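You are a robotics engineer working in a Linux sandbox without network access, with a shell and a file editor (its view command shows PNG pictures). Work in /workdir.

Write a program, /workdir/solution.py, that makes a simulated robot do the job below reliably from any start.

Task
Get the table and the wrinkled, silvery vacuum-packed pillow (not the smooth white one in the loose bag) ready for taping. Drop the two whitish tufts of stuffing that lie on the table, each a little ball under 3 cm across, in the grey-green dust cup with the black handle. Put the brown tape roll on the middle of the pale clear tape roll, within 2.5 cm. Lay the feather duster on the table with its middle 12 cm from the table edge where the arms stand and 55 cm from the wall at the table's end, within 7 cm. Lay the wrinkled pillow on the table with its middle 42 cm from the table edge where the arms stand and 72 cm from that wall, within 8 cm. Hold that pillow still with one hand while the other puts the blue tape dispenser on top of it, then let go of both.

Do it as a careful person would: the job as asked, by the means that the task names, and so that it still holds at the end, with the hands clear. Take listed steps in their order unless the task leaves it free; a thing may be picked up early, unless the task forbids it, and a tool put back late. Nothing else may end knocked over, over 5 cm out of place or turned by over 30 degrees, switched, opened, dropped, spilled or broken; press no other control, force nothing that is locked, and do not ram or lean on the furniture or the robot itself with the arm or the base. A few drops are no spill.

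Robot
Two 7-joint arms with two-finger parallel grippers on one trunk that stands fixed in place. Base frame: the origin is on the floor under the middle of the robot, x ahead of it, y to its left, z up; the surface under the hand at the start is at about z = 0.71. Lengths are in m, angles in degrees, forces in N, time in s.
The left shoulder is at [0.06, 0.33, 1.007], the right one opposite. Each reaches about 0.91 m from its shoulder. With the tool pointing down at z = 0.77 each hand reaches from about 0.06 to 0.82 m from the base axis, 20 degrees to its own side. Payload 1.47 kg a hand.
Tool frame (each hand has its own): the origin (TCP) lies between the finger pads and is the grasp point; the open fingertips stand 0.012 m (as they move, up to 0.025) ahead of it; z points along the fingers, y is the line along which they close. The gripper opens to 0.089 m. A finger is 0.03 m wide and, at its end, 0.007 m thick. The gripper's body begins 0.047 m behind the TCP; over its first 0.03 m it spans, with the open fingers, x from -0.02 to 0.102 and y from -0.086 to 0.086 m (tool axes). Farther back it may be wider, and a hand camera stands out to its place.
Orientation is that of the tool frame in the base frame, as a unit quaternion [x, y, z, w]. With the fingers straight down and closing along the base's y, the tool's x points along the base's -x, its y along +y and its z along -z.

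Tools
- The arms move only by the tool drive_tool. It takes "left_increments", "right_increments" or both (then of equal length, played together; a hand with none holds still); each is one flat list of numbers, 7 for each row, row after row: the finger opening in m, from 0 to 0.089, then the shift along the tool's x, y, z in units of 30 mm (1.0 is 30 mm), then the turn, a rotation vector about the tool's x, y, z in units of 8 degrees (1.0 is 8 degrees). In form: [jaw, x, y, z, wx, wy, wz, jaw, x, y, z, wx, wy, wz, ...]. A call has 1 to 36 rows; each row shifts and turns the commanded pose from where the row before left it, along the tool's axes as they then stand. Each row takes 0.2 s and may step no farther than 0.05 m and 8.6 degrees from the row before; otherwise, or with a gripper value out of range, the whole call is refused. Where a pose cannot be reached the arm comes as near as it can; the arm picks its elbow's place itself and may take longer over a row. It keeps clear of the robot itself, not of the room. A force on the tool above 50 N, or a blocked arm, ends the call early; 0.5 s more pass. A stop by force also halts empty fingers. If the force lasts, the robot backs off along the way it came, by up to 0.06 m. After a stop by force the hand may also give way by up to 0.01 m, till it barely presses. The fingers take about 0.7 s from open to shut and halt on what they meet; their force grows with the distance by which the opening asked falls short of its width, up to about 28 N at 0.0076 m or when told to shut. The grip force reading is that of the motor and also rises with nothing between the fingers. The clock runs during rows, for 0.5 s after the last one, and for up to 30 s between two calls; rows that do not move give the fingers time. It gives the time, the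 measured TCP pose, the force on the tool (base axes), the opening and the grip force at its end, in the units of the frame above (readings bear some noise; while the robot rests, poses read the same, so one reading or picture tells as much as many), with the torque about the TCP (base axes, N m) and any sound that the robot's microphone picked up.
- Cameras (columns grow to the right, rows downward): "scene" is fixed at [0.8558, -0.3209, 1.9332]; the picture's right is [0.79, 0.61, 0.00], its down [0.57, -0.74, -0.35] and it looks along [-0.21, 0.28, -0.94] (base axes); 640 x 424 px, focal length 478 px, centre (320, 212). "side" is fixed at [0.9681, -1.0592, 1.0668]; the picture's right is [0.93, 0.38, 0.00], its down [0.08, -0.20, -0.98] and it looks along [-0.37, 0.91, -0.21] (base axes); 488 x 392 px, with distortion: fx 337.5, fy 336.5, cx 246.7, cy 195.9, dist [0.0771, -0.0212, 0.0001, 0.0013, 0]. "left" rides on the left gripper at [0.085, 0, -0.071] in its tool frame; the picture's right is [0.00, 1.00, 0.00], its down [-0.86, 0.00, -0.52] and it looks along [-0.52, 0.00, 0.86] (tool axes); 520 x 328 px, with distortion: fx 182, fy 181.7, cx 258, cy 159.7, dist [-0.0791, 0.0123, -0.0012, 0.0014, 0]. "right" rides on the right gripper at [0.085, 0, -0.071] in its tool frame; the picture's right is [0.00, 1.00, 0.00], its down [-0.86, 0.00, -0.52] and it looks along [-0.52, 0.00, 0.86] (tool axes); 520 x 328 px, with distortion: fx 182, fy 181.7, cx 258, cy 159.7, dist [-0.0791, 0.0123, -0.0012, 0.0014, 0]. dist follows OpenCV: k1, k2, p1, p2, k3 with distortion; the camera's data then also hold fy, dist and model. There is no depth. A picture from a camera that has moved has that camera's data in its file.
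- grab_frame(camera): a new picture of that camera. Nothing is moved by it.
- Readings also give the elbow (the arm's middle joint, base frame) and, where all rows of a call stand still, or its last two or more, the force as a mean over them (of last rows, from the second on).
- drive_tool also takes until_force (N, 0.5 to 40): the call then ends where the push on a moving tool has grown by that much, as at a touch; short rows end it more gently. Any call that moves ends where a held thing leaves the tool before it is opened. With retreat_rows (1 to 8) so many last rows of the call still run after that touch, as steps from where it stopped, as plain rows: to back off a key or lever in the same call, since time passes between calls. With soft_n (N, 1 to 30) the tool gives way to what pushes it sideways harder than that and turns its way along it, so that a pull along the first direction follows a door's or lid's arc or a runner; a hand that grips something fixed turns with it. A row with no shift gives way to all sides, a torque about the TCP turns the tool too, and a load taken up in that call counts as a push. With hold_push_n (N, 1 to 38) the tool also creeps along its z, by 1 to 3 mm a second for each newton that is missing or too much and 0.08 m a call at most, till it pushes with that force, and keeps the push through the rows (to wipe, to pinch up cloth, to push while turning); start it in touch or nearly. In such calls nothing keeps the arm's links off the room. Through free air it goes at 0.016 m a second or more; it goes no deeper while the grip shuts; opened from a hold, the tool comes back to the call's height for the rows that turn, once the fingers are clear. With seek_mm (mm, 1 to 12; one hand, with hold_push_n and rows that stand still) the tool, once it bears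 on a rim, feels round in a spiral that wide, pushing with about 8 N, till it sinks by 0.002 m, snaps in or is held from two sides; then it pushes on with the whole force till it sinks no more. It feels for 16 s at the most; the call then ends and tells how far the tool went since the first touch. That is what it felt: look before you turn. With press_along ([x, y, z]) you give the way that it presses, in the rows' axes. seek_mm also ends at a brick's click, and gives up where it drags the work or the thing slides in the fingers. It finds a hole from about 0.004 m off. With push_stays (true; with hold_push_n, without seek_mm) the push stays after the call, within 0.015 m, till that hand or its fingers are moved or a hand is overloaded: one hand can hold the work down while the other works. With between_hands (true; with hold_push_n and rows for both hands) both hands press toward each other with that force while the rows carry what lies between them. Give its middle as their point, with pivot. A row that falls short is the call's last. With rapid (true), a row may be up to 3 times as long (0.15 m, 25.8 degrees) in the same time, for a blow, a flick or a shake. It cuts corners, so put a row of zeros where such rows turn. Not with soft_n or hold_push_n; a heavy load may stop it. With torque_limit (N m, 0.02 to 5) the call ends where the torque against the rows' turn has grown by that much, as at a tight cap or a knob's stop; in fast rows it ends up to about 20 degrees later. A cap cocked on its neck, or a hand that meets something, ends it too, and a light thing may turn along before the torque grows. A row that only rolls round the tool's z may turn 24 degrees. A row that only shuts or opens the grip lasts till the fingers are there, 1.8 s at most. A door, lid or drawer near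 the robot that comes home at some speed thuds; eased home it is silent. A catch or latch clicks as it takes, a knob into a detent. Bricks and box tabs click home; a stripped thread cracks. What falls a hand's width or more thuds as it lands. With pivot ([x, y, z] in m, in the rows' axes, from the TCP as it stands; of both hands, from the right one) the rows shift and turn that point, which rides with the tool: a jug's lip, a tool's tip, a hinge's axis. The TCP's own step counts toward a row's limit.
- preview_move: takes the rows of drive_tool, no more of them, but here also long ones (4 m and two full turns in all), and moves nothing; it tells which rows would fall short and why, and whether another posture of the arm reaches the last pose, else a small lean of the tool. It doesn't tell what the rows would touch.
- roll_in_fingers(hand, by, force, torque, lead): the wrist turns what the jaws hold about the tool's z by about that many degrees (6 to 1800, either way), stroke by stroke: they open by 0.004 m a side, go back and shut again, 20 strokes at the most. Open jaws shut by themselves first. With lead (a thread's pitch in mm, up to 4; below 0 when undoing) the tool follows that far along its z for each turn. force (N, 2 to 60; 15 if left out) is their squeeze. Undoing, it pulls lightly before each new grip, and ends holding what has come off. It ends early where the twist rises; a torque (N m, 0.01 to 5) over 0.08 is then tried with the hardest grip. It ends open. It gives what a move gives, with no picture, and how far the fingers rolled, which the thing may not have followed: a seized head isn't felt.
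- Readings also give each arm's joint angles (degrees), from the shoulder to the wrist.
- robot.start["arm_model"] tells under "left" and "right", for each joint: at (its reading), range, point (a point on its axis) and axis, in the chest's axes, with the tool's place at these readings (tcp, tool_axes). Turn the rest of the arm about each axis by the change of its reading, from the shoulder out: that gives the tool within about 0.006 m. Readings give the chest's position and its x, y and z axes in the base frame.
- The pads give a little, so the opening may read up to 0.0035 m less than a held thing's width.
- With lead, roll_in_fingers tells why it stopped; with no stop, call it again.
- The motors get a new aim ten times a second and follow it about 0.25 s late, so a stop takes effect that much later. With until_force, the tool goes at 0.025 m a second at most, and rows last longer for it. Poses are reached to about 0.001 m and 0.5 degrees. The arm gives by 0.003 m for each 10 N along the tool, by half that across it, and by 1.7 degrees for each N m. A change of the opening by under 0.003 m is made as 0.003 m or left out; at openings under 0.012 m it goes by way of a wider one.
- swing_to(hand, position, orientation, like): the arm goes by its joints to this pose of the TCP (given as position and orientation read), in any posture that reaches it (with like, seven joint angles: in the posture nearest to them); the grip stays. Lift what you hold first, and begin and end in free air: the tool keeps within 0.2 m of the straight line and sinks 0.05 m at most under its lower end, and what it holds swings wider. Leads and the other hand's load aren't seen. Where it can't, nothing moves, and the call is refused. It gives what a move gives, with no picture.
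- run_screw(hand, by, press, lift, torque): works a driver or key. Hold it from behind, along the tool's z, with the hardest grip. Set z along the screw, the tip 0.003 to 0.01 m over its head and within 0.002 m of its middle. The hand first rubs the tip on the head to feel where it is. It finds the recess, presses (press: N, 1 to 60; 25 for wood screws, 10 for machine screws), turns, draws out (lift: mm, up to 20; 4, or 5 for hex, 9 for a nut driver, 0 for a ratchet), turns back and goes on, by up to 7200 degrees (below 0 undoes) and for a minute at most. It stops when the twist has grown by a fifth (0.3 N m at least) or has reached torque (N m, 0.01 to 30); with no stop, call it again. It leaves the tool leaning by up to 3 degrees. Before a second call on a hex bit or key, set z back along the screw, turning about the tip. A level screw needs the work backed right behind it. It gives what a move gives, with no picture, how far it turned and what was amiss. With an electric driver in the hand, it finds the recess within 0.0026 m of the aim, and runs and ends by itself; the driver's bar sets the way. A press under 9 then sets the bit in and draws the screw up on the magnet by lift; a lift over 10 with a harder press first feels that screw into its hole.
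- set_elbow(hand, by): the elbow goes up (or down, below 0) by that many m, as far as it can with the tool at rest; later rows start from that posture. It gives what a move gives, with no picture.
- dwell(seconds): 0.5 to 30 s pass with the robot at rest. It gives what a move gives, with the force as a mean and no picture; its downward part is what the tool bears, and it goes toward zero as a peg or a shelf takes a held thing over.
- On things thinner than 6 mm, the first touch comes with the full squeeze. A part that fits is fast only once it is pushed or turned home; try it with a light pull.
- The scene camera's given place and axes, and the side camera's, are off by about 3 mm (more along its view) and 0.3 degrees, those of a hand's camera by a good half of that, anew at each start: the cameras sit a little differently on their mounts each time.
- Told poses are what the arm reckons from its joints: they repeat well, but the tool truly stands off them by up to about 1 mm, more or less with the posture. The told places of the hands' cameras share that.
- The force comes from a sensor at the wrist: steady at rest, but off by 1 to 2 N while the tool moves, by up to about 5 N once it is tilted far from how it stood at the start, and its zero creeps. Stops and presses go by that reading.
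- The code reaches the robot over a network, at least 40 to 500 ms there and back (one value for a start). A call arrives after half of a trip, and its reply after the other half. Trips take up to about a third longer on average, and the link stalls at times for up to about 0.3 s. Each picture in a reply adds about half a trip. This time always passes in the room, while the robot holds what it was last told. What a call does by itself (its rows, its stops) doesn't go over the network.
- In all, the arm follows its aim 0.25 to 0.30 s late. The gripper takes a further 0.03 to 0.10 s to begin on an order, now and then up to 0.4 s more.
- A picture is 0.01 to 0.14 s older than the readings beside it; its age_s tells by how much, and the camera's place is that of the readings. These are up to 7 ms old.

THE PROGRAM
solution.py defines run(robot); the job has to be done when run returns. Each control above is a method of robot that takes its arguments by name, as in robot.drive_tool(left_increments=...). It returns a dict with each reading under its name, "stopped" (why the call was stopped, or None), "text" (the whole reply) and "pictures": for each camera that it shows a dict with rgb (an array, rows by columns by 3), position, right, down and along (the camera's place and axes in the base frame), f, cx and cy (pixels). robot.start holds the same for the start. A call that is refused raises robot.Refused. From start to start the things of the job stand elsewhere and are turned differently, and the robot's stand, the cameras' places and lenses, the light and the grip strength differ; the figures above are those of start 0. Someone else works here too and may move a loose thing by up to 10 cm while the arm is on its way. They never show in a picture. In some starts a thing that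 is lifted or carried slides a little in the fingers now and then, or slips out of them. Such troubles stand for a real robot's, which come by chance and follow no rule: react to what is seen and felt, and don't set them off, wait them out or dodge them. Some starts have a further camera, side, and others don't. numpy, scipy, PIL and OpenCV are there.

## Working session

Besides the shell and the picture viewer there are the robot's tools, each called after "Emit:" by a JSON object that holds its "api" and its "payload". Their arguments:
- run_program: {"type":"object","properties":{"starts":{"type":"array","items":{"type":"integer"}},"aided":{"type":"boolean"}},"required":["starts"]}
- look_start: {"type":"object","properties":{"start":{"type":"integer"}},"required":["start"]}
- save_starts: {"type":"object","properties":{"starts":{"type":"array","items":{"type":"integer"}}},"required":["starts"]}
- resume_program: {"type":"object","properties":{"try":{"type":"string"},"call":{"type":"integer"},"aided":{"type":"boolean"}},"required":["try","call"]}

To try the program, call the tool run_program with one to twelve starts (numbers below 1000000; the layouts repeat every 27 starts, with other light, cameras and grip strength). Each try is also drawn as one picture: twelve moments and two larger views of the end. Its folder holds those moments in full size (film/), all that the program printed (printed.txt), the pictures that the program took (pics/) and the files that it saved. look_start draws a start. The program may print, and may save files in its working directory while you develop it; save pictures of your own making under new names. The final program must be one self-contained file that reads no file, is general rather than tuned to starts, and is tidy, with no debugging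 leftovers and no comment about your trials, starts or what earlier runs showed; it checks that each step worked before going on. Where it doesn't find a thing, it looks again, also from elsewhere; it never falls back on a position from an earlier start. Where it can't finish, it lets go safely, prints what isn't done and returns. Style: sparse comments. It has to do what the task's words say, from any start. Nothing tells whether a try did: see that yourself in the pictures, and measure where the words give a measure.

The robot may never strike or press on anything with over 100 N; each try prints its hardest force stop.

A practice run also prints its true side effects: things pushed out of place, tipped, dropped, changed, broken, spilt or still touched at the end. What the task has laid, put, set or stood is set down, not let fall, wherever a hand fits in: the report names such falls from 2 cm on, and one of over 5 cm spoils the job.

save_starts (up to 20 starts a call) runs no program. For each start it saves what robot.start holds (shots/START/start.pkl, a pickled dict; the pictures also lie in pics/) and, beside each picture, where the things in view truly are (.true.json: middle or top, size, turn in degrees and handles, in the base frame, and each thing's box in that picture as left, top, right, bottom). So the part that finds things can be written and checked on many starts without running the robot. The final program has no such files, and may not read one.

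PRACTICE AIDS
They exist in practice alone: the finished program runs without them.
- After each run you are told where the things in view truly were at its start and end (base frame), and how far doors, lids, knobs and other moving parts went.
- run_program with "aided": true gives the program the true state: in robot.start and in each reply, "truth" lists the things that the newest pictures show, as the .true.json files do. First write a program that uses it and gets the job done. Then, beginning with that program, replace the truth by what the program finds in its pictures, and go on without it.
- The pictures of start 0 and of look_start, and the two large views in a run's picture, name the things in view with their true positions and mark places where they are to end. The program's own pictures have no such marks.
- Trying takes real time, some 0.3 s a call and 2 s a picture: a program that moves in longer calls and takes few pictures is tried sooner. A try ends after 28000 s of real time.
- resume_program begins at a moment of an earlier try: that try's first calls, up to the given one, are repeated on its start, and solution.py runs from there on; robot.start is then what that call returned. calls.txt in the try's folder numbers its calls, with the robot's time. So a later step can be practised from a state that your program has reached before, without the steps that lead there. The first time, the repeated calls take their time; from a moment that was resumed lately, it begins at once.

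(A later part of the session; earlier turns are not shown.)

Emit:
{"api": "run_program", "payload": {"starts": [108,109,110,111,88,90,96,100,101,102,104,105]}}

```text
start 108: the program ran to its end; ended at 449 s after 273 calls; force stops 0; side effects: none; picture: runs/047_start108/film.png
truly, at the start (base frame, m): stuffing tuft middle [0.405, -0.268, 0.715], turned 31.0 degrees; dust cup middle [0.353, -0.454, 0.771], turned 63.0 degrees; stuffing tuft middle [0.658, -0.406, 0.715], turned -114.0 degrees; packing tape roll middle [0.55, 0.468, 0.734], turned 0.0 degrees; packing tape roll middle [0.322, 0.398, 0.734], turned -9.0 degrees; feather duster middle [0.93, 0.386, 0.727], turned -170.0 degrees; packing table back strip top [0.315, -0.25, 0.71], turned 90.0 degrees; vacuum-packed pillow middle [0.82, -0.059, 0.74]; packing table middle [0.64, -0.207, 0.355], turned 90.0 degrees; tape dispenser middle [0.38, 0.118, 0.74], turned 42.0 degrees; packing tape roll middle [0.403, 0.095, 0.74], turned to 0.0 degrees (shut 0.0, open 360.0); tape brake middle [0.377, 0.066, 0.74], turned to -0.0 degrees (shut 0.0, open 2.0); shipping label middle [0.5, 0.14, 0.71], turned -98.0 degrees
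truly, at the end (base frame, m): stuffing tuft middle [0.406, -0.464, 0.719], turned -127.0 degrees; dust cup middle [0.353, -0.454, 0.771], turned 63.0 degrees; stuffing tuft middle [0.394, -0.451, 0.718], turned -101.0 degrees; packing tape roll middle [0.325, 0.397, 0.782], turned 11.0 degrees; packing tape roll middle [0.322, 0.398, 0.734], turned -9.0 degrees; feather duster middle [0.303, 0.05, 0.727], turned 80.0 degrees; packing table back strip top [0.315, -0.25, 0.71], turned 90.0 degrees; vacuum-packed pillow middle [0.602, -0.118, 0.74]; packing table middle [0.64, -0.207, 0.355], turned 90.0 degrees; tape dispenser middle [0.602, -0.096, 0.802], turned 97.0 degrees; shipping label middle [0.5, 0.14, 0.71], turned -98.0 degrees; tape brake middle [0.644, -0.128, 0.801], turned to -0.0 degrees (shut 0.0, open 2.0)
truly, parts that move: packing tape roll turns from 0 (shut) to 360 (open) degrees: 0 at the start, 0 to 0 on the way, 0 at the end; tape brake turns from 0 (shut) to 2 (open) degrees: -0 at the start, -0 to -0 on the way, -0 at the end; packing tape roll turns from 0 (shut) to 360 (open) degrees: -2.7 at the start, -2.7 to -2.7 on the way, -2.7 at the end; packing tape roll turns from 0 (shut) to 360 (open) degrees: -2.7 at the start, -2.7 to -2.7 on the way, -2.7 at the end; packing tape roll turns from 0 (shut) to 360 (open) degrees: -3 at the start, -3 to -3 on the way, -3 at the end; packing tape roll turns from 0 (shut) to 360 (open) degrees: -3 at the start, -3 to -3 on the way, -3 at the end; packing tape roll turns from 0 (shut) to 360 (open) degrees: -3 at the start, -3 to -3 on the way, -3 at the end; packing tape roll turns from 0 (shut) to 360 (open) degrees: -3 at the start, -3 to -3 on the way, -3 at the end

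start 109: the program ran to its end; ended at 446 s after 271 calls; force stops 0; side effects: none; picture: runs/047_start109/film.png
truly, at the start (base frame, m): stuffing tuft middle [0.512, -0.275, 0.715], turned -57.0 degrees; dust cup middle [0.274, -0.541, 0.771], turned 85.0 degrees; stuffing tuft middle [0.499, -0.061, 0.715], turned -117.0 degrees; packing tape roll middle [0.635, 0.406, 0.734], turned 82.0 degrees; packing tape roll middle [0.294, 0.457, 0.734], turned 112.0 degrees; feather duster middle [0.93, 0.486, 0.727], turned -170.0 degrees; packing table back strip top [0.315, -0.15, 0.71], turned 90.0 degrees; vacuum-packed pillow middle [0.82, 0.041, 0.74]; packing table middle [0.64, -0.107, 0.355], turned 90.0 degrees; tape dispenser middle [0.512, 0.465, 0.74], turned 7.0 degrees; shipping label middle [0.5, 0.24, 0.71], turned -98.0 degrees; tape brake middle [0.48, 0.424, 0.74], turned to -0.0 degrees (shut 0.0, open 2.0); packing tape roll middle [0.518, 0.433, 0.74], turned to 0.0 degrees (shut 0.0, open 360.0)
truly, at the end (base frame, m): stuffing tuft middle [0.306, -0.579, 0.721], turned -140.0 degrees; dust cup middle [0.274, -0.541, 0.771], turned 85.0 degrees; stuffing tuft middle [0.331, -0.578, 0.718], turned 52.0 degrees; packing tape roll middle [0.29, 0.457, 0.782], turned 102.0 degrees; packing tape roll middle [0.294, 0.457, 0.734], turned 112.0 degrees; feather duster middle [0.299, 0.138, 0.727], turned 72.0 degrees; packing table back strip top [0.315, -0.15, 0.71], turned 90.0 degrees; vacuum-packed pillow middle [0.595, -0.017, 0.74]; packing table middle [0.64, -0.107, 0.355], turned 90.0 degrees; tape dispenser middle [0.6, 0.007, 0.803], turned 40.0 degrees; shipping label middle [0.5, 0.24, 0.71], turned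 -98.0 degrees
truly, parts that move: tape brake turns from 0 (shut) to 2 (open) degrees: -0 at the start, -0 to -0 on the way, -0 at the end; packing tape roll turns from 0 (shut) to 360 (open) degrees: 0 at the start, 0 to 0 on the way, 0 at the end; packing tape roll turns from 0 (shut) to 360 (open) degrees: -0.6 at the start, -0.6 to -0.6 on the way, -0.6 at the end; packing tape roll turns from 0 (shut) to 360 (open) degrees: -0.6 at the start, -0.6 to -0.6 on the way, -0.6 at the end; packing tape roll turns from 0 (shut) to 360 (open) degrees: -0.6 at the start, -0.6 to -0.6 on the way, -0.6 at the end; packing tape roll turns from 0 (shut) to 360 (open) degrees: -0.6 at the start, -0.6 to -0.6 on the way, -0.6 at the end; packing tape roll turns from 0 (shut) to 360 (open) degrees: -0.6 at the start, -0.6 to -0.6 on the way, -0.6 at the end; packing tape roll turns from 0 (shut) to 360 (open) degrees: -0.6 at the start, -0.6 to -0.6 on the way, -0.6 at the end

start 110: the program ran to its end; ended at 455 s after 273 calls; force stops 0; side effects: none; picture: runs/047_start110/film.png
truly, at the start (base frame, m): stuffing tuft middle [0.496, -0.052, 0.715], turned 4.0 degrees; dust cup middle [0.324, -0.497, 0.771], turned -172.0 degrees; stuffing tuft middle [0.684, -0.225, 0.715], turned -58.0 degrees; packing tape roll middle [0.352, 0.631, 0.734], turned -107.0 degrees; packing tape roll middle [0.284, 0.494, 0.734], turned -90.0 degrees; feather duster middle [0.93, 0.486, 0.727], turned -170.0 degrees; packing table back strip top [0.315, -0.15, 0.71], turned 90.0 degrees; vacuum-packed pillow middle [0.82, 0.041, 0.74]; packing table middle [0.64, -0.107, 0.355], turned 90.0 degrees; tape dispenser middle [0.567, 0.374, 0.74], turned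 -143.0 degrees; packing tape roll middle [0.546, 0.399, 0.74], turned to 0.0 degrees (shut 0.0, open 360.0); tape brake middle [0.575, 0.426, 0.74], turned to -0.0 degrees (shut 0.0, open 2.0); shipping label middle [0.5, 0.24, 0.71], turned -98.0 degrees
truly, at the end (base frame, m): stuffing tuft middle [0.351, -0.465, 0.721], turned -16.0 degrees; dust cup middle [0.324, -0.497, 0.771], turned -172.0 degrees; stuffing tuft middle [0.359, -0.436, 0.719], turned -12.0 degrees; packing tape roll middle [0.288, 0.496, 0.782], turned -107.0 degrees; packing tape roll middle [0.284, 0.494, 0.734], turned -90.0 degrees; feather duster middle [0.303, 0.149, 0.727], turned 80.0 degrees; packing table back strip top [0.315, -0.15, 0.71], turned 90.0 degrees; vacuum-packed pillow middle [0.599, -0.012, 0.74]; packing table middle [0.64, -0.107, 0.355], turned 90.0 degrees; tape dispenser middle [0.595, 0.011, 0.802], turned -167.0 degrees; shipping label middle [0.5, 0.24, 0.71], turned -98.0 degrees; packing tape roll middle [0.585, 0.042, 0.803], turned to -1.6 degrees (shut 0.0, open 360.0); tape brake middle [0.622, 0.055, 0.803], turned to -0.0 degrees (shut 0.0, open 2.0)
truly, parts that move: packing tape roll turns from 0 (shut) to 360 (open) degrees: 0 at the start, 0 to 0 on the way, 0 at the end; tape brake turns from 0 (shut) to 2 (open) degrees: -0 at the start, -0 to -0 on the way, -0 at the end; packing tape roll turns from 0 (shut) to 360 (open) degrees: -1.2 at the start, -1.2 to -1.2 on the way, -1.2 at the end; packing tape roll turns from 0 (shut) to 360 (open) degrees: -1.2 at the start, -1.2 to -1.2 on the way, -1.2 at the end; packing tape roll turns from 0 (shut) to 360 (open) degrees: -1.2 at the start, -1.2 to -1.2 on the way, -1.2 at the end; packing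 tape roll turns from 0 (shut) to 360 (open) degrees: -1.2 at the start, -1.2 to -1.2 on the way, -1.2 at the end; packing tape roll turns from 0 (shut) to 360 (open) degrees: -1.2 at the start, -1.2 to -1.2 on the way, -1.2 at the end; packing tape roll turns from 0 (shut) to 360 (open) degrees: -1.2 at the start, -1.2 to -1.2 on the way, -1.2 at the end

start 111: the program ran to its end; ended at 488 s after 299 calls; force stops 0; side effects: none; picture: runs/047_start111/film.png
truly, at the start (base frame, m): stuffing tuft middle [0.278, -0.195, 0.715], turned 171.0 degrees; dust cup middle [0.397, -0.374, 0.771], turned 97.0 degrees; stuffing tuft middle [0.622, -0.466, 0.715], turned 19.0 degrees; packing tape roll middle [0.559, 0.509, 0.734], turned 30.0 degrees; packing tape roll middle [0.346, 0.502, 0.734], turned -56.0 degrees; feather duster middle [0.93, 0.486, 0.727], turned -170.0 degrees; packing table back strip top [0.315, -0.15, 0.71], turned 90.0 degrees; vacuum-packed pillow middle [0.82, 0.041, 0.74]; packing table middle [0.64, -0.107, 0.355], turned 90.0 degrees; tape dispenser middle [0.323, 0.337, 0.74], turned -131.0 degrees; tape brake middle [0.319, 0.389, 0.74], turned to -0.0 degrees (shut 0.0, open 2.0); packing tape roll middle [0.297, 0.357, 0.74], turned to 0.0 degrees (shut 0.0, open 360.0); shipping label middle [0.5, 0.24, 0.71], turned -98.0 degrees
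truly, at the end (base frame, m): stuffing tuft middle [0.446, -0.422, 0.719], turned 50.0 degrees; dust cup middle [0.397, -0.374, 0.771], turned 97.0 degrees; stuffing tuft middle [0.47, -0.412, 0.719], turned -113.0 degrees; packing tape roll middle [0.349, 0.499, 0.782], turned 27.0 degrees; packing tape roll middle [0.346, 0.502, 0.734], turned -56.0 degrees; feather duster middle [0.303, 0.144, 0.727], turned 81.0 degrees; packing table back strip top [0.315, -0.15, 0.71], turned 90.0 degrees; vacuum-packed pillow middle [0.592, -0.023, 0.74]; packing table middle [0.64, -0.107, 0.355], turned 90.0 degrees; tape dispenser middle [0.593, 0.009, 0.803], turned -161.0 degrees; shipping label middle [0.5, 0.24, 0.71], turned -98.0 degrees; packing tape roll middle [0.58, 0.039, 0.803], turned to 0.8 degrees (shut 0.0, open 360.0); tape brake middle [0.616, 0.055, 0.803], turned to -0.0 degrees (shut 0.0, open 2.0)
truly, parts that move: tape brake turns from 0 (shut) to 2 (open) degrees: -0 at the start, -0 to -0 on the way, -0 at the end; packing tape roll turns from 0 (shut) to 360 (open) degrees: 0 at the start, 0 to 0 on the way, 0 at the end; packing tape roll turns from 0 (shut) to 360 (open) degrees: -0.2 at the start, -0.2 to -0.2 on the way, -0.2 at the end; packing tape roll turns from 0 (shut) to 360 (open) degrees: -0.2 at the start, -0.2 to -0.2 on the way, -0.2 at the end; packing tape roll turns from 0 (shut) to 360 (open) degrees: 0.5 at the start, 0.5 to 0.5 on the way, 0.5 at the end; packing tape roll turns from 0 (shut) to 360 (open) degrees: 0.5 at the start, 0.5 to 0.5 on the way, 0.5 at the end; packing tape roll turns from 0 (shut) to 360 (open) degrees: 0.5 at the start, 0.5 to 0.5 on the way, 0.5 at the end; packing tape roll turns from 0 (shut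) to 360 (open) degrees: 0.5 at the start, 0.5 to 0.5 on the way, 0.5 at the end

start 88: the program ran to its end; ended at 465 s after 265 calls; force stops 0; side effects: none; picture: runs/047_start88/film.png
truly, at the start (base frame, m): stuffing tuft middle [0.318, -0.094, 0.715], turned 73.0 degrees; dust cup middle [0.424, -0.443, 0.771], turned 0.0 degrees; stuffing tuft middle [0.594, -0.469, 0.715], turned 8.0 degrees; packing tape roll middle [0.517, 0.579, 0.734], turned 37.0 degrees; packing tape roll middle [0.312, 0.424, 0.734], turned 47.0 degrees; feather duster middle [0.93, 0.436, 0.727], turned -170.0 degrees; packing table back strip top [0.315, -0.2, 0.71], turned 90.0 degrees; vacuum-packed pillow middle [0.82, -0.009, 0.74]; packing table middle [0.64, -0.157, 0.355], turned 90.0 degrees; tape dispenser middle [0.61, 0.337, 0.74], turned 106.0 degrees
truly, at the end (base frame, m): stuffing tuft middle [0.481, -0.486, 0.721], turned -47.0 degrees; dust cup middle [0.424, -0.443, 0.771], turned 0.0 degrees; stuffing tuft middle [0.479, -0.471, 0.719], turned -35.0 degrees; packing tape roll middle [0.313, 0.423, 0.782], turned 63.0 degrees; packing tape roll middle [0.312, 0.424, 0.734], turned 47.0 degrees; feather duster middle [0.3, 0.103, 0.727], turned 76.0 degrees; packing table back strip top [0.315, -0.2, 0.71], turned 90.0 degrees; vacuum-packed pillow middle [0.613, -0.084, 0.74]; packing table middle [0.64, -0.157, 0.355], turned 90.0 degrees; tape dispenser middle [0.614, -0.06, 0.802], turned 111.0 degrees; shipping label middle [0.5, 0.19, 0.71], turned -98.0 degrees
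truly, parts that move: packing tape roll turns from 0 (shut) to 360 (open) degrees: 0 at the start, 0 to 0 on the way, 0 at the end; tape brake turns from 0 (shut) to 2 (open) degrees: -0 at the start, -0 to -0 on the way, -0 at the end; packing tape roll turns from 0 (shut) to 360 (open) degrees: -1.6 at the start, -1.6 to -1.6 on the way, -1.6 at the end; packing tape roll turns from 0 (shut) to 360 (open) degrees: -1.7 at the start, -1.7 to -1.7 on the way, -1.7 at the end; packing tape roll turns from 0 (shut) to 360 (open) degrees: -2 at the start, -2 to -2 on the way, -2 at the end; packing tape roll turns from 0 (shut) to 360 (open) degrees: -2 at the start, -2 to -2 on the way, -2 at the end; packing tape roll turns from 0 (shut) to 360 (open) degrees: -2 at the start, -2 to -2 on the way, -2 at the end; packing tape roll turns from 0 (shut) to 360 (open) degrees: -2 at the start, -2 to -2 on the way, -2 at the end

start 90: the program ran to its end; ended at 448 s after 281 calls; force stops 0; side effects: none; picture: runs/047_start90/film.png
truly, at the start (base frame, m): stuffing tuft middle [0.469, -0.136, 0.715], turned -6.0 degrees; dust cup middle [0.388, -0.463, 0.771], turned 66.0 degrees; stuffing tuft middle [0.569, -0.413, 0.715], turned 65.0 degrees; packing tape roll middle [0.509, 0.414, 0.734], turned -55.0 degrees; packing tape roll middle [0.284, 0.456, 0.734], turned -156.0 degrees; feather duster middle [0.93, 0.436, 0.727], turned -170.0 degrees; packing table back strip top [0.315, -0.2, 0.71], turned 90.0 degrees; vacuum-packed pillow middle [0.82, -0.009, 0.74]; packing table middle [0.64, -0.157, 0.355], turned 90.0 degrees; tape dispenser middle [0.623, 0.22, 0.74], turned 155.0 degrees
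truly, at the end (base frame, m): stuffing tuft middle [0.448, -0.461, 0.719], turned 35.0 degrees; dust cup middle [0.388, -0.463, 0.771], turned 66.0 degrees; stuffing tuft middle [0.468, -0.449, 0.719], turned 92.0 degrees; packing tape roll middle [0.281, 0.455, 0.782], turned -56.0 degrees; packing tape roll middle [0.284, 0.456, 0.734], turned -156.0 degrees; feather duster middle [0.3, 0.089, 0.727], turned 81.0 degrees; packing table back strip top [0.315, -0.2, 0.71], turned 90.0 degrees; vacuum-packed pillow middle [0.592, -0.078, 0.74]; packing table middle [0.64, -0.157, 0.355], turned 90.0 degrees; tape dispenser middle [0.587, -0.046, 0.802], turned 153.0 degrees; shipping label middle [0.5, 0.19, 0.71], turned -98.0 degrees; packing tape roll middle [0.6, -0.016, 0.803], turned to 6.2 degrees (shut 0.0, open 360.0)
truly, parts that move: packing tape roll turns from 0 (shut) to 360 (open) degrees: 0 at the start, 0 to 0 on the way, 0 at the end; tape brake turns from 0 (shut) to 2 (open) degrees: -0 at the start, -0 to -0 on the way, -0 at the end; packing tape roll turns from 0 (shut) to 360 (open) degrees: 0.1 at the start, 0.1 to 0.1 on the way, 0.1 at the end; packing tape roll turns from 0 (shut) to 360 (open) degrees: 0.1 at the start, 0.1 to 0.1 on the way, 0.1 at the end; packing tape roll turns from 0 (shut) to 360 (open) degrees: -0.1 at the start, -0.1 to -0.1 on the way, -0.1 at the end; packing tape roll turns from 0 (shut) to 360 (open) degrees: -0.1 at the start, -0.1 to -0.1 on the way, -0.1 at the end; packing tape roll turns from 0 (shut) to 360 (open) degrees: -0.1 at the start, -0.1 to -0.1 on the way, -0.1 at the end; packing tape roll turns from 0 (shut) to 360 (open) degrees: -0.1 at the start, -0.1 to -0.1 on the way, -0.1 at the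 end

start 96: the program ran to its end; ended at 477 s after 269 calls; force stops 0; side effects: none; picture: runs/047_start96/film.png
truly, at the start (base frame, m): stuffing tuft middle [0.403, -0.028, 0.715], turned -75.0 degrees; dust cup middle [0.379, -0.475, 0.771], turned -92.0 degrees; stuffing tuft middle [0.386, -0.273, 0.715], turned 154.0 degrees; packing tape roll middle [0.528, 0.524, 0.734], turned -151.0 degrees; packing tape roll middle [0.301, 0.423, 0.734], turned -53.0 degrees; feather duster middle [0.93, 0.386, 0.727], turned -170.0 degrees; packing table back strip top [0.315, -0.25, 0.71], turned 90.0 degrees; vacuum-packed pillow middle [0.82, -0.059, 0.74]; packing table middle [0.64, -0.207, 0.355], turned 90.0 degrees; tape dispenser middle [0.59, 0.309, 0.74], turned -118.0 degrees; packing tape roll middle [0.56, 0.322, 0.74], turned to 0.0 degrees (shut 0.0, open 360.0)
truly, at the end (base frame, m): stuffing tuft middle [0.321, -0.42, 0.719], turned -116.0 degrees; dust cup middle [0.379, -0.475, 0.771], turned -92.0 degrees; stuffing tuft middle [0.355, -0.412, 0.718], turned -167.0 degrees; packing tape roll middle [0.302, 0.421, 0.782], turned -122.0 degrees; packing tape roll middle [0.301, 0.423, 0.734], turned -53.0 degrees; feather duster middle [0.309, 0.048, 0.727], turned 80.0 degrees; packing table back strip top [0.315, -0.25, 0.71], turned 90.0 degrees; vacuum-packed pillow middle [0.6, -0.116, 0.74]; packing table middle [0.64, -0.207, 0.355], turned 90.0 degrees; tape dispenser middle [0.604, -0.09, 0.802], turned -153.0 degrees; shipping label middle [0.5, 0.14, 0.71], turned -98.0 degrees
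truly, parts that move: packing tape roll turns from 0 (shut) to 360 (open) degrees: 0 at the start, 0 to 0 on the way, 0 at the end; tape brake turns from 0 (shut) to 2 (open) degrees: -0 at the start, -0 to -0 on the way, -0 at the end; packing tape roll turns from 0 (shut) to 360 (open) degrees: 1 at the start, 1 to 1 on the way, 1 at the end; packing tape roll turns from 0 (shut) to 360 (open) degrees: 7.8 at the start, 7.8 to 7.8 on the way, 7.8 at the end; packing tape roll turns from 0 (shut) to 360 (open) degrees: 8 at the start, 8 to 8 on the way, 8 at the end; packing tape roll turns from 0 (shut) to 360 (open) degrees: 7.9 at the start, 7.9 to 7.9 on the way, 7.9 at the end; packing tape roll turns from 0 (shut) to 360 (open) degrees: 7.9 at the start, 7.9 to 7.9 on the way, 7.9 at the end; packing tape roll turns from 0 (shut) to 360 (open) degrees: 7.9 at the start, 7.9 to 7.9 on the way, 7.9 at the end

start 100: the program ran to its end; ended at 535 s after 297 calls; force stops 0; side effects: none; picture: runs/047_start100/film.png
truly, at the start (base frame, m): stuffing tuft middle [0.386, -0.181, 0.715], turned 66.0 degrees; dust cup middle [0.379, -0.439, 0.771], turned -92.0 degrees; stuffing tuft middle [0.429, -0.311, 0.715], turned 19.0 degrees; packing tape roll middle [0.54, 0.42, 0.734], turned 156.0 degrees; packing tape roll middle [0.364, 0.411, 0.734], turned -160.0 degrees; feather duster middle [0.93, 0.386, 0.727], turned -170.0 degrees; packing table back strip top [0.315, -0.25, 0.71], turned 90.0 degrees; vacuum-packed pillow middle [0.82, -0.059, 0.74]; packing table middle [0.64, -0.207, 0.355], turned 90.0 degrees; tape dispenser middle [0.358, 0.168, 0.74], turned 147.0 degrees; packing tape roll middle [0.374, 0.196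, 0.74], turned to 0.0 degrees (shut 0.0, open 360.0); tape brake middle [0.409, 0.178, 0.74], turned to -0.0 degrees (shut 0.0, open 2.0); shipping label middle [0.5, 0.14, 0.71], turned -98.0 degrees
truly, at the end (base frame, m): stuffing tuft middle [0.35, -0.387, 0.719], turned -85.0 degrees; dust cup middle [0.379, -0.439, 0.771], turned -92.0 degrees; stuffing tuft middle [0.328, -0.388, 0.719], turned -10.0 degrees; packing tape roll middle [0.361, 0.414, 0.782], turned 155.0 degrees; packing tape roll middle [0.364, 0.411, 0.734], turned -160.0 degrees; feather duster middle [0.302, 0.044, 0.727], turned 80.0 degrees; packing table back strip top [0.315, -0.25, 0.71], turned 90.0 degrees; vacuum-packed pillow middle [0.6, -0.123, 0.74]; packing table middle [0.64, -0.207, 0.355], turned 90.0 degrees; tape dispenser middle [0.603, -0.09, 0.802], turned 147.0 degrees; shipping label middle [0.5, 0.14, 0.71], turned -98.0 degrees
truly, parts that move: packing tape roll turns from 0 (shut) to 360 (open) degrees: 0 at the start, 0 to 0 on the way, 0 at the end; tape brake turns from 0 (shut) to 2 (open) degrees: -0 at the start, -0 to -0 on the way, -0 at the end; packing tape roll turns from 0 (shut) to 360 (open) degrees: 0.5 at the start, 0.5 to 0.5 on the way, 0.5 at the end; packing tape roll turns from 0 (shut) to 360 (open) degrees: 0.5 at the start, 0.5 to 0.5 on the way, 0.5 at the end; packing tape roll turns from 0 (shut) to 360 (open) degrees: 0.6 at the start, 0.6 to 0.6 on the way, 0.6 at the end; packing tape roll turns from 0 (shut) to 360 (open) degrees: 0.6 at the start, 0.6 to 0.6 on the way, 0.6 at the end; packing tape roll turns from 0 (shut) to 360 (open) degrees: 0.6 at the start, 0.6 to 0.6 on the way, 0.6 at the end; packing tape roll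 turns from 0 (shut) to 360 (open) degrees: 0.6 at the start, 0.6 to 0.6 on the way, 0.6 at the end

start 101: the program ran to its end; ended at 534 s after 294 calls; force stops 0; side effects: none; picture: runs/047_start101/film.png
truly, at the start (base frame, m): stuffing tuft middle [0.486, -0.041, 0.715], turned 165.0 degrees; dust cup middle [0.27, -0.561, 0.771], turned -87.0 degrees; packing tape roll middle [0.505, 0.552, 0.734], turned -120.0 degrees; packing tape roll middle [0.334, 0.509, 0.734], turned -19.0 degrees; feather duster middle [0.93, 0.486, 0.727], turned -170.0 degrees; packing table back strip top [0.315, -0.15, 0.71], turned 90.0 degrees; vacuum-packed pillow middle [0.82, 0.041, 0.74]; packing table middle [0.64, -0.107, 0.355], turned 90.0 degrees; tape dispenser middle [0.373, 0.306, 0.74], turned -88.0 degrees; packing tape roll middle [0.341, 0.303, 0.74], turned to 0.0 degrees (shut 0.0, open 360.0); tape brake middle [0.335, 0.342, 0.74], turned to -0.0 degrees (shut 0.0, open 2.0); shipping label middle [0.5, 0.24, 0.71], turned -98.0 degrees
truly, at the end (base frame, m): stuffing tuft middle [0.256, -0.608, 0.719], turned 128.0 degrees; dust cup middle [0.27, -0.561, 0.771], turned -87.0 degrees; packing tape roll middle [0.332, 0.508, 0.782], turned -117.0 degrees; packing tape roll middle [0.334, 0.509, 0.734], turned -19.0 degrees; feather duster middle [0.301, 0.142, 0.727], turned 81.0 degrees; packing table back strip top [0.315, -0.15, 0.71], turned 90.0 degrees; vacuum-packed pillow middle [0.597, -0.018, 0.74]; packing table middle [0.64, -0.107, 0.355], turned 90.0 degrees; tape dispenser middle [0.591, 0.005, 0.802], turned -160.0 degrees; shipping label middle [0.5, 0.24, 0.71], turned -98.0 degrees; packing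 tape roll middle [0.578, 0.035, 0.802], turned to -6.8 degrees (shut 0.0, open 360.0); tape brake middle [0.614, 0.052, 0.804], turned to -0.0 degrees (shut 0.0, open 2.0)
truly, parts that move: packing tape roll turns from 0 (shut) to 360 (open) degrees: 0 at the start, 0 to 0 on the way, 0 at the end; tape brake turns from 0 (shut) to 2 (open) degrees: -0 at the start, -0 to -0 on the way, -0 at the end; packing tape roll turns from 0 (shut) to 360 (open) degrees: -2 at the start, -2 to -2 on the way, -2 at the end; packing tape roll turns from 0 (shut) to 360 (open) degrees: -2 at the start, -2 to -2 on the way, -2 at the end; packing tape roll turns from 0 (shut) to 360 (open) degrees: -1.7 at the start, -1.7 to -1.7 on the way, -1.7 at the end; packing tape roll turns from 0 (shut) to 360 (open) degrees: -1.7 at the start, -1.7 to -1.7 on the way, -1.7 at the end; packing tape roll turns from 0 (shut) to 360 (open) degrees: -1.7 at the start, -1.7 to -1.7 on the way, -1.7 at the end; packing tape roll turns from 0 (shut) to 360 (open) degrees: -1.7 at the start, -1.7 to -1.7 on the way, -1.7 at the end

start 102: the program ran to its end; ended at 743 s after 460 calls; force stops 0; side effects: none; picture: runs/047_start102/film.png
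truly, at the start (base frame, m): stuffing tuft middle [0.465, -0.03, 0.715], turned -122.0 degrees; dust cup middle [0.379, -0.33, 0.771], turned -40.0 degrees; stuffing tuft middle [0.483, -0.094, 0.715], turned 131.0 degrees; packing tape roll middle [0.602, 0.433, 0.734], turned 34.0 degrees; packing tape roll middle [0.283, 0.486, 0.734], turned 94.0 degrees; feather duster middle [0.93, 0.436, 0.727], turned -170.0 degrees; packing table back strip top [0.315, -0.2, 0.71], turned 90.0 degrees; vacuum-packed pillow middle [0.82, -0.009, 0.74]; packing table middle [0.64, -0.157, 0.355], turned 90.0 degrees; tape dispenser middle [0.346, 0.319, 0.74], turned 9.0 degrees; packing tape roll middle [0.353, 0.287, 0.74], turned to 0.0 degrees (shut 0.0, open 360.0); tape brake middle [0.315, 0.277, 0.74], turned to -0.0 degrees (shut 0.0, open 2.0); shipping label middle [0.5, 0.19, 0.71], turned -98.0 degrees
truly, at the end (base frame, m): stuffing tuft middle [0.374, -0.4, 0.722], turned 162.0 degrees; dust cup middle [0.379, -0.33, 0.771], turned -40.0 degrees; stuffing tuft middle [0.389, -0.366, 0.719], turned -165.0 degrees; packing tape roll middle [0.285, 0.489, 0.782], turned 47.0 degrees; packing tape roll middle [0.283, 0.486, 0.734], turned 94.0 degrees; feather duster middle [0.305, 0.103, 0.727], turned 82.0 degrees; packing table back strip top [0.315, -0.2, 0.71], turned 90.0 degrees; vacuum-packed pillow middle [0.577, -0.082, 0.74]; packing table middle [0.64, -0.157, 0.355], turned 90.0 degrees; tape dispenser middle [0.606, -0.038, 0.802], turned -144.0 degrees; shipping label middle [0.5, 0.19, 0.71], turned -98.0 degrees; tape brake middle [0.614, 0.014, 0.802], turned to -0.0 degrees (shut 0.0, open 2.0); packing tape roll middle [0.585, -0.013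, 0.803], turned to 1.1 degrees (shut 0.0, open 360.0)
truly, parts that move: packing tape roll turns from 0 (shut) to 360 (open) degrees: 0 at the start, 0 to 0 on the way, 0 at the end; tape brake turns from 0 (shut) to 2 (open) degrees: -0 at the start, -0 to -0 on the way, -0 at the end; packing tape roll turns from 0 (shut) to 360 (open) degrees: 0.8 at the start, 0.8 to 0.8 on the way, 0.8 at the end; packing tape roll turns from 0 (shut) to 360 (open) degrees: 0.8 at the start, 0.8 to 0.8 on the way, 0.8 at the end; packing tape roll turns from 0 (shut) to 360 (open) degrees: 0.6 at the start, 0.6 to 0.6 on the way, 0.6 at the end; packing tape roll turns from 0 (shut) to 360 (open) degrees: 0.6 at the start, 0.6 to 0.6 on the way, 0.6 at the end; packing tape roll turns from 0 (shut) to 360 (open) degrees: 0.6 at the start, 0.6 to 0.6 on the way, 0.6 at the end; packing tape roll turns from 0 (shut) to 360 (open) degrees: 0.6 at the start, 0.6 to 0.6 on the way, 0.6 at the end

start 104: the program ran to its end; ended at 510 s after 314 calls; force stops 0; side effects: none; picture: runs/047_start104/film.png
truly, at the start (base frame, m): stuffing tuft middle [0.28, -0.167, 0.715], turned 59.0 degrees; dust cup middle [0.427, -0.352, 0.771], turned 75.0 degrees; stuffing tuft middle [0.681, -0.497, 0.715], turned -20.0 degrees; packing tape roll middle [0.617, 0.458, 0.734], turned 34.0 degrees; packing tape roll middle [0.287, 0.433, 0.734], turned 58.0 degrees; feather duster middle [0.93, 0.436, 0.727], turned -170.0 degrees; packing table back strip top [0.315, -0.2, 0.71], turned 90.0 degrees; vacuum-packed pillow middle [0.82, -0.009, 0.74]; packing table middle [0.64, -0.157, 0.355], turned 90.0 degrees; tape dispenser middle [0.372, 0.262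, 0.74], turned 110.0 degrees; tape brake middle [0.419, 0.24, 0.74], turned to -0.0 degrees (shut 0.0, open 2.0); packing tape roll middle [0.402, 0.275, 0.74], turned to 0.0 degrees (shut 0.0, open 360.0)
truly, at the end (base frame, m): stuffing tuft middle [0.476, -0.334, 0.719], turned -172.0 degrees; dust cup middle [0.427, -0.352, 0.771], turned 75.0 degrees; stuffing tuft middle [0.466, -0.315, 0.718], turned 36.0 degrees; packing tape roll middle [0.288, 0.431, 0.782], turned 47.0 degrees; packing tape roll middle [0.287, 0.433, 0.734], turned 58.0 degrees; feather duster middle [0.306, 0.09, 0.727], turned 82.0 degrees; packing table back strip top [0.315, -0.2, 0.71], turned 90.0 degrees; vacuum-packed pillow middle [0.62, -0.054, 0.74]; packing table middle [0.64, -0.157, 0.355], turned 90.0 degrees; tape dispenser middle [0.625, -0.025, 0.803], turned 116.0 degrees; shipping label middle [0.5, 0.19, 0.71], turned -98.0 degrees
truly, parts that move: tape brake turns from 0 (shut) to 2 (open) degrees: -0 at the start, -0 to -0 on the way, -0 at the end; packing tape roll turns from 0 (shut) to 360 (open) degrees: 0 at the start, 0 to 0 on the way, 0 at the end; packing tape roll turns from 0 (shut) to 360 (open) degrees: -1.2 at the start, -1.2 to -1.2 on the way, -1.2 at the end; packing tape roll turns from 0 (shut) to 360 (open) degrees: -1.2 at the start, -1.2 to -1.2 on the way, -1.2 at the end; packing tape roll turns from 0 (shut) to 360 (open) degrees: -1.5 at the start, -1.5 to -1.5 on the way, -1.5 at the end; packing tape roll turns from 0 (shut) to 360 (open) degrees: -1.5 at the start, -1.5 to -1.5 on the way, -1.5 at the end; packing tape roll turns from 0 (shut) to 360 (open) degrees: -1.5 at the start, -1.5 to -1.5 on the way, -1.5 at the end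; packing tape roll turns from 0 (shut) to 360 (open) degrees: -1.5 at the start, -1.6 to -1.5 on the way, -1.5 at the end

start 105: the program ran to its end; ended at 581 s after 310 calls; force stops 0; side effects: none; picture: runs/047_start105/film.png
truly, at the start (base frame, m): stuffing tuft middle [0.32, -0.166, 0.715], turned -123.0 degrees; dust cup middle [0.402, -0.419, 0.771], turned 18.0 degrees; stuffing tuft middle [0.469, -0.242, 0.715], turned 73.0 degrees; packing tape roll middle [0.464, 0.342, 0.734], turned 107.0 degrees; packing tape roll middle [0.303, 0.447, 0.734], turned -22.0 degrees; feather duster middle [0.93, 0.386, 0.727], turned -170.0 degrees; packing table back strip top [0.315, -0.25, 0.71], turned 90.0 degrees; vacuum-packed pillow middle [0.82, -0.059, 0.74]; packing table middle [0.64, -0.207, 0.355], turned 90.0 degrees; tape dispenser middle [0.625, 0.178, 0.74], turned -54.0 degrees; tape brake middle [0.574, 0.187, 0.74], turned to -0.0 degrees (shut 0.0, open 2.0); shipping label middle [0.5, 0.14, 0.71], turned -98.0 degrees; packing tape roll middle [0.6, 0.158, 0.74], turned to 0.0 degrees (shut 0.0, open 360.0)
truly, at the end (base frame, m): stuffing tuft middle [0.454, -0.452, 0.72], turned -127.0 degrees; dust cup middle [0.402, -0.419, 0.771], turned 18.0 degrees; stuffing tuft middle [0.446, -0.433, 0.718], turned -34.0 degrees; packing tape roll middle [0.302, 0.448, 0.782], turned 120.0 degrees; packing tape roll middle [0.303, 0.447, 0.734], turned -22.0 degrees; feather duster middle [0.301, 0.043, 0.727], turned 81.0 degrees; packing table back strip top [0.315, -0.25, 0.71], turned 90.0 degrees; vacuum-packed pillow middle [0.598, -0.121, 0.74]; packing table middle [0.64, -0.207, 0.355], turned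 90.0 degrees; tape dispenser middle [0.597, -0.096, 0.802], turned -157.0 degrees; shipping label middle [0.5, 0.14, 0.71], turned -98.0 degrees
truly, parts that move: tape brake turns from 0 (shut) to 2 (open) degrees: -0 at the start, -0 to -0 on the way, -0 at the end; packing tape roll turns from 0 (shut) to 360 (open) degrees: 0 at the start, 0 to 0 on the way, 0 at the end; packing tape roll turns from 0 (shut) to 360 (open) degrees: -0.9 at the start, -0.9 to -0.9 on the way, -0.9 at the end; packing tape roll turns from 0 (shut) to 360 (open) degrees: -0.9 at the start, -0.9 to -0.9 on the way, -0.9 at the end; packing tape roll turns from 0 (shut) to 360 (open) degrees: -0.7 at the start, -0.7 to -0.7 on the way, -0.7 at the end; packing tape roll turns from 0 (shut) to 360 (open) degrees: -0.7 at the start, -0.7 to -0.7 on the way, -0.7 at the end; packing tape roll turns from 0 (shut) to 360 (open) degrees: -0.7 at the start, -0.7 to -0.7 on the way, -0.7 at the end; packing tape roll turns from 0 (shut) to 360 (open) degrees: -0.7 at the start, -0.7 to -0.7 on the way, -0.7 at the end
```

```bash
cd /workdir && cmp solution.py keep/v6_clean.py && echo same && ls runs | tail -30 && ls runs/047_start101 runs/047_start101/film && ls runs/047_start101/pics | wc -l && cat runs/047_start101/printed.txt
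```

```text
same
042_start72
042_start79
042_start85
042_start86
042_start87
042_start89
042_start91
042_start92
042_start94
042_start95
042_start98
043_start89
044_start87
045_start98
046_start10
046_start25
046_start26
046_start5
047_start100
047_start101
047_start102
047_start104
047_start105
047_start108
047_start109
047_start110
047_start111
047_start88
047_start90
047_start96
runs/047_start101:
calls.txt
film
film.png
pics
printed.txt
solution.py

runs/047_start101/film:
00_0s.png
01_24s.png
02_48s.png
03_71s.png
04_109s.png
05_138s.png
06_185s.png
07_231s.png
08_290s.png
09_359s.png
10_448s.png
11_534s.png
122
```

```bash
cd /workdir && cut -c1-200 runs/047_start102/calls.txt | awk 'NR%6==0' | head -90
```

```text
6 10.0 s grab_frame
12 18.2 s drive_tool
18 24.7 s grab_frame
24 33.0 s drive_tool
30 39.5 s drive_tool
36 45.2 s drive_tool
42 50.8 s grab_frame
48 57.7 s grab_frame
54 78.5 s drive_tool
60 91.7 s drive_tool
66 105.5 s drive_tool
72 115.1 s grab_frame
78 131.9 s drive_tool
84 146.0 s drive_tool
90 154.0 s drive_tool
96 166.1 s drive_tool
102 179.9 s drive_tool
108 186.9 s drive_tool
114 197.6 s drive_tool
120 205.0 s grab_frame
126 214.2 s drive_tool
132 226.5 s drive_tool
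138 236.6 s drive_tool
144 247.6 s drive_tool
150 262.5 s drive_tool
156 278.7 s drive_tool
162 287.2 s drive_tool
168 295.3 s swing_to
174 305.0 s grab_frame
180 312.9 s swing_to
186 319.0 s grab_frame
192 327.4 s swing_to
198 341.4 s drive_tool
204 349.8 s drive_tool
210 361.5 s drive_tool
216 369.2 s drive_tool
222 378.6 s drive_tool
228 388.5 s swing_to
234 396.5 s grab_frame
240 405.2 s drive_tool
246 412.2 s drive_tool
252 420.5 s drive_tool
258 427.1 s drive_tool
264 436.2 s drive_tool
270 443.8 s drive_tool
276 457.6 s drive_tool
282 467.2 s drive_tool
288 474.5 s grab_frame
294 480.8 s grab_frame
300 490.9 s grab_frame
306 502.5 s swing_to
312 512.8 s grab_frame
318 523.0 s drive_tool
324 529.5 s grab_frame
330 537.9 s grab_frame
336 544.9 s drive_tool
342 552.0 s drive_tool
348 560.3 s drive_tool
354 573.3 s drive_tool
360 583.1 s drive_tool
366 591.0 s drive_tool
372 604.8 s grab_frame
378 618.9 s drive_tool
384 628.6 s drive_tool
390 640.7 s drive_tool
396 651.4 s drive_tool
402 660.8 s drive_tool
408 667.5 s swing_to
414 673.8 s swing_to
420 681.2 s swing_to
426 687.5 s drive_tool
432 696.8 s drive_tool
438 704.8 s grab_frame
444 714.9 s drive_tool
450 725.3 s drive_tool
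456 734.6 s grab_frame
```

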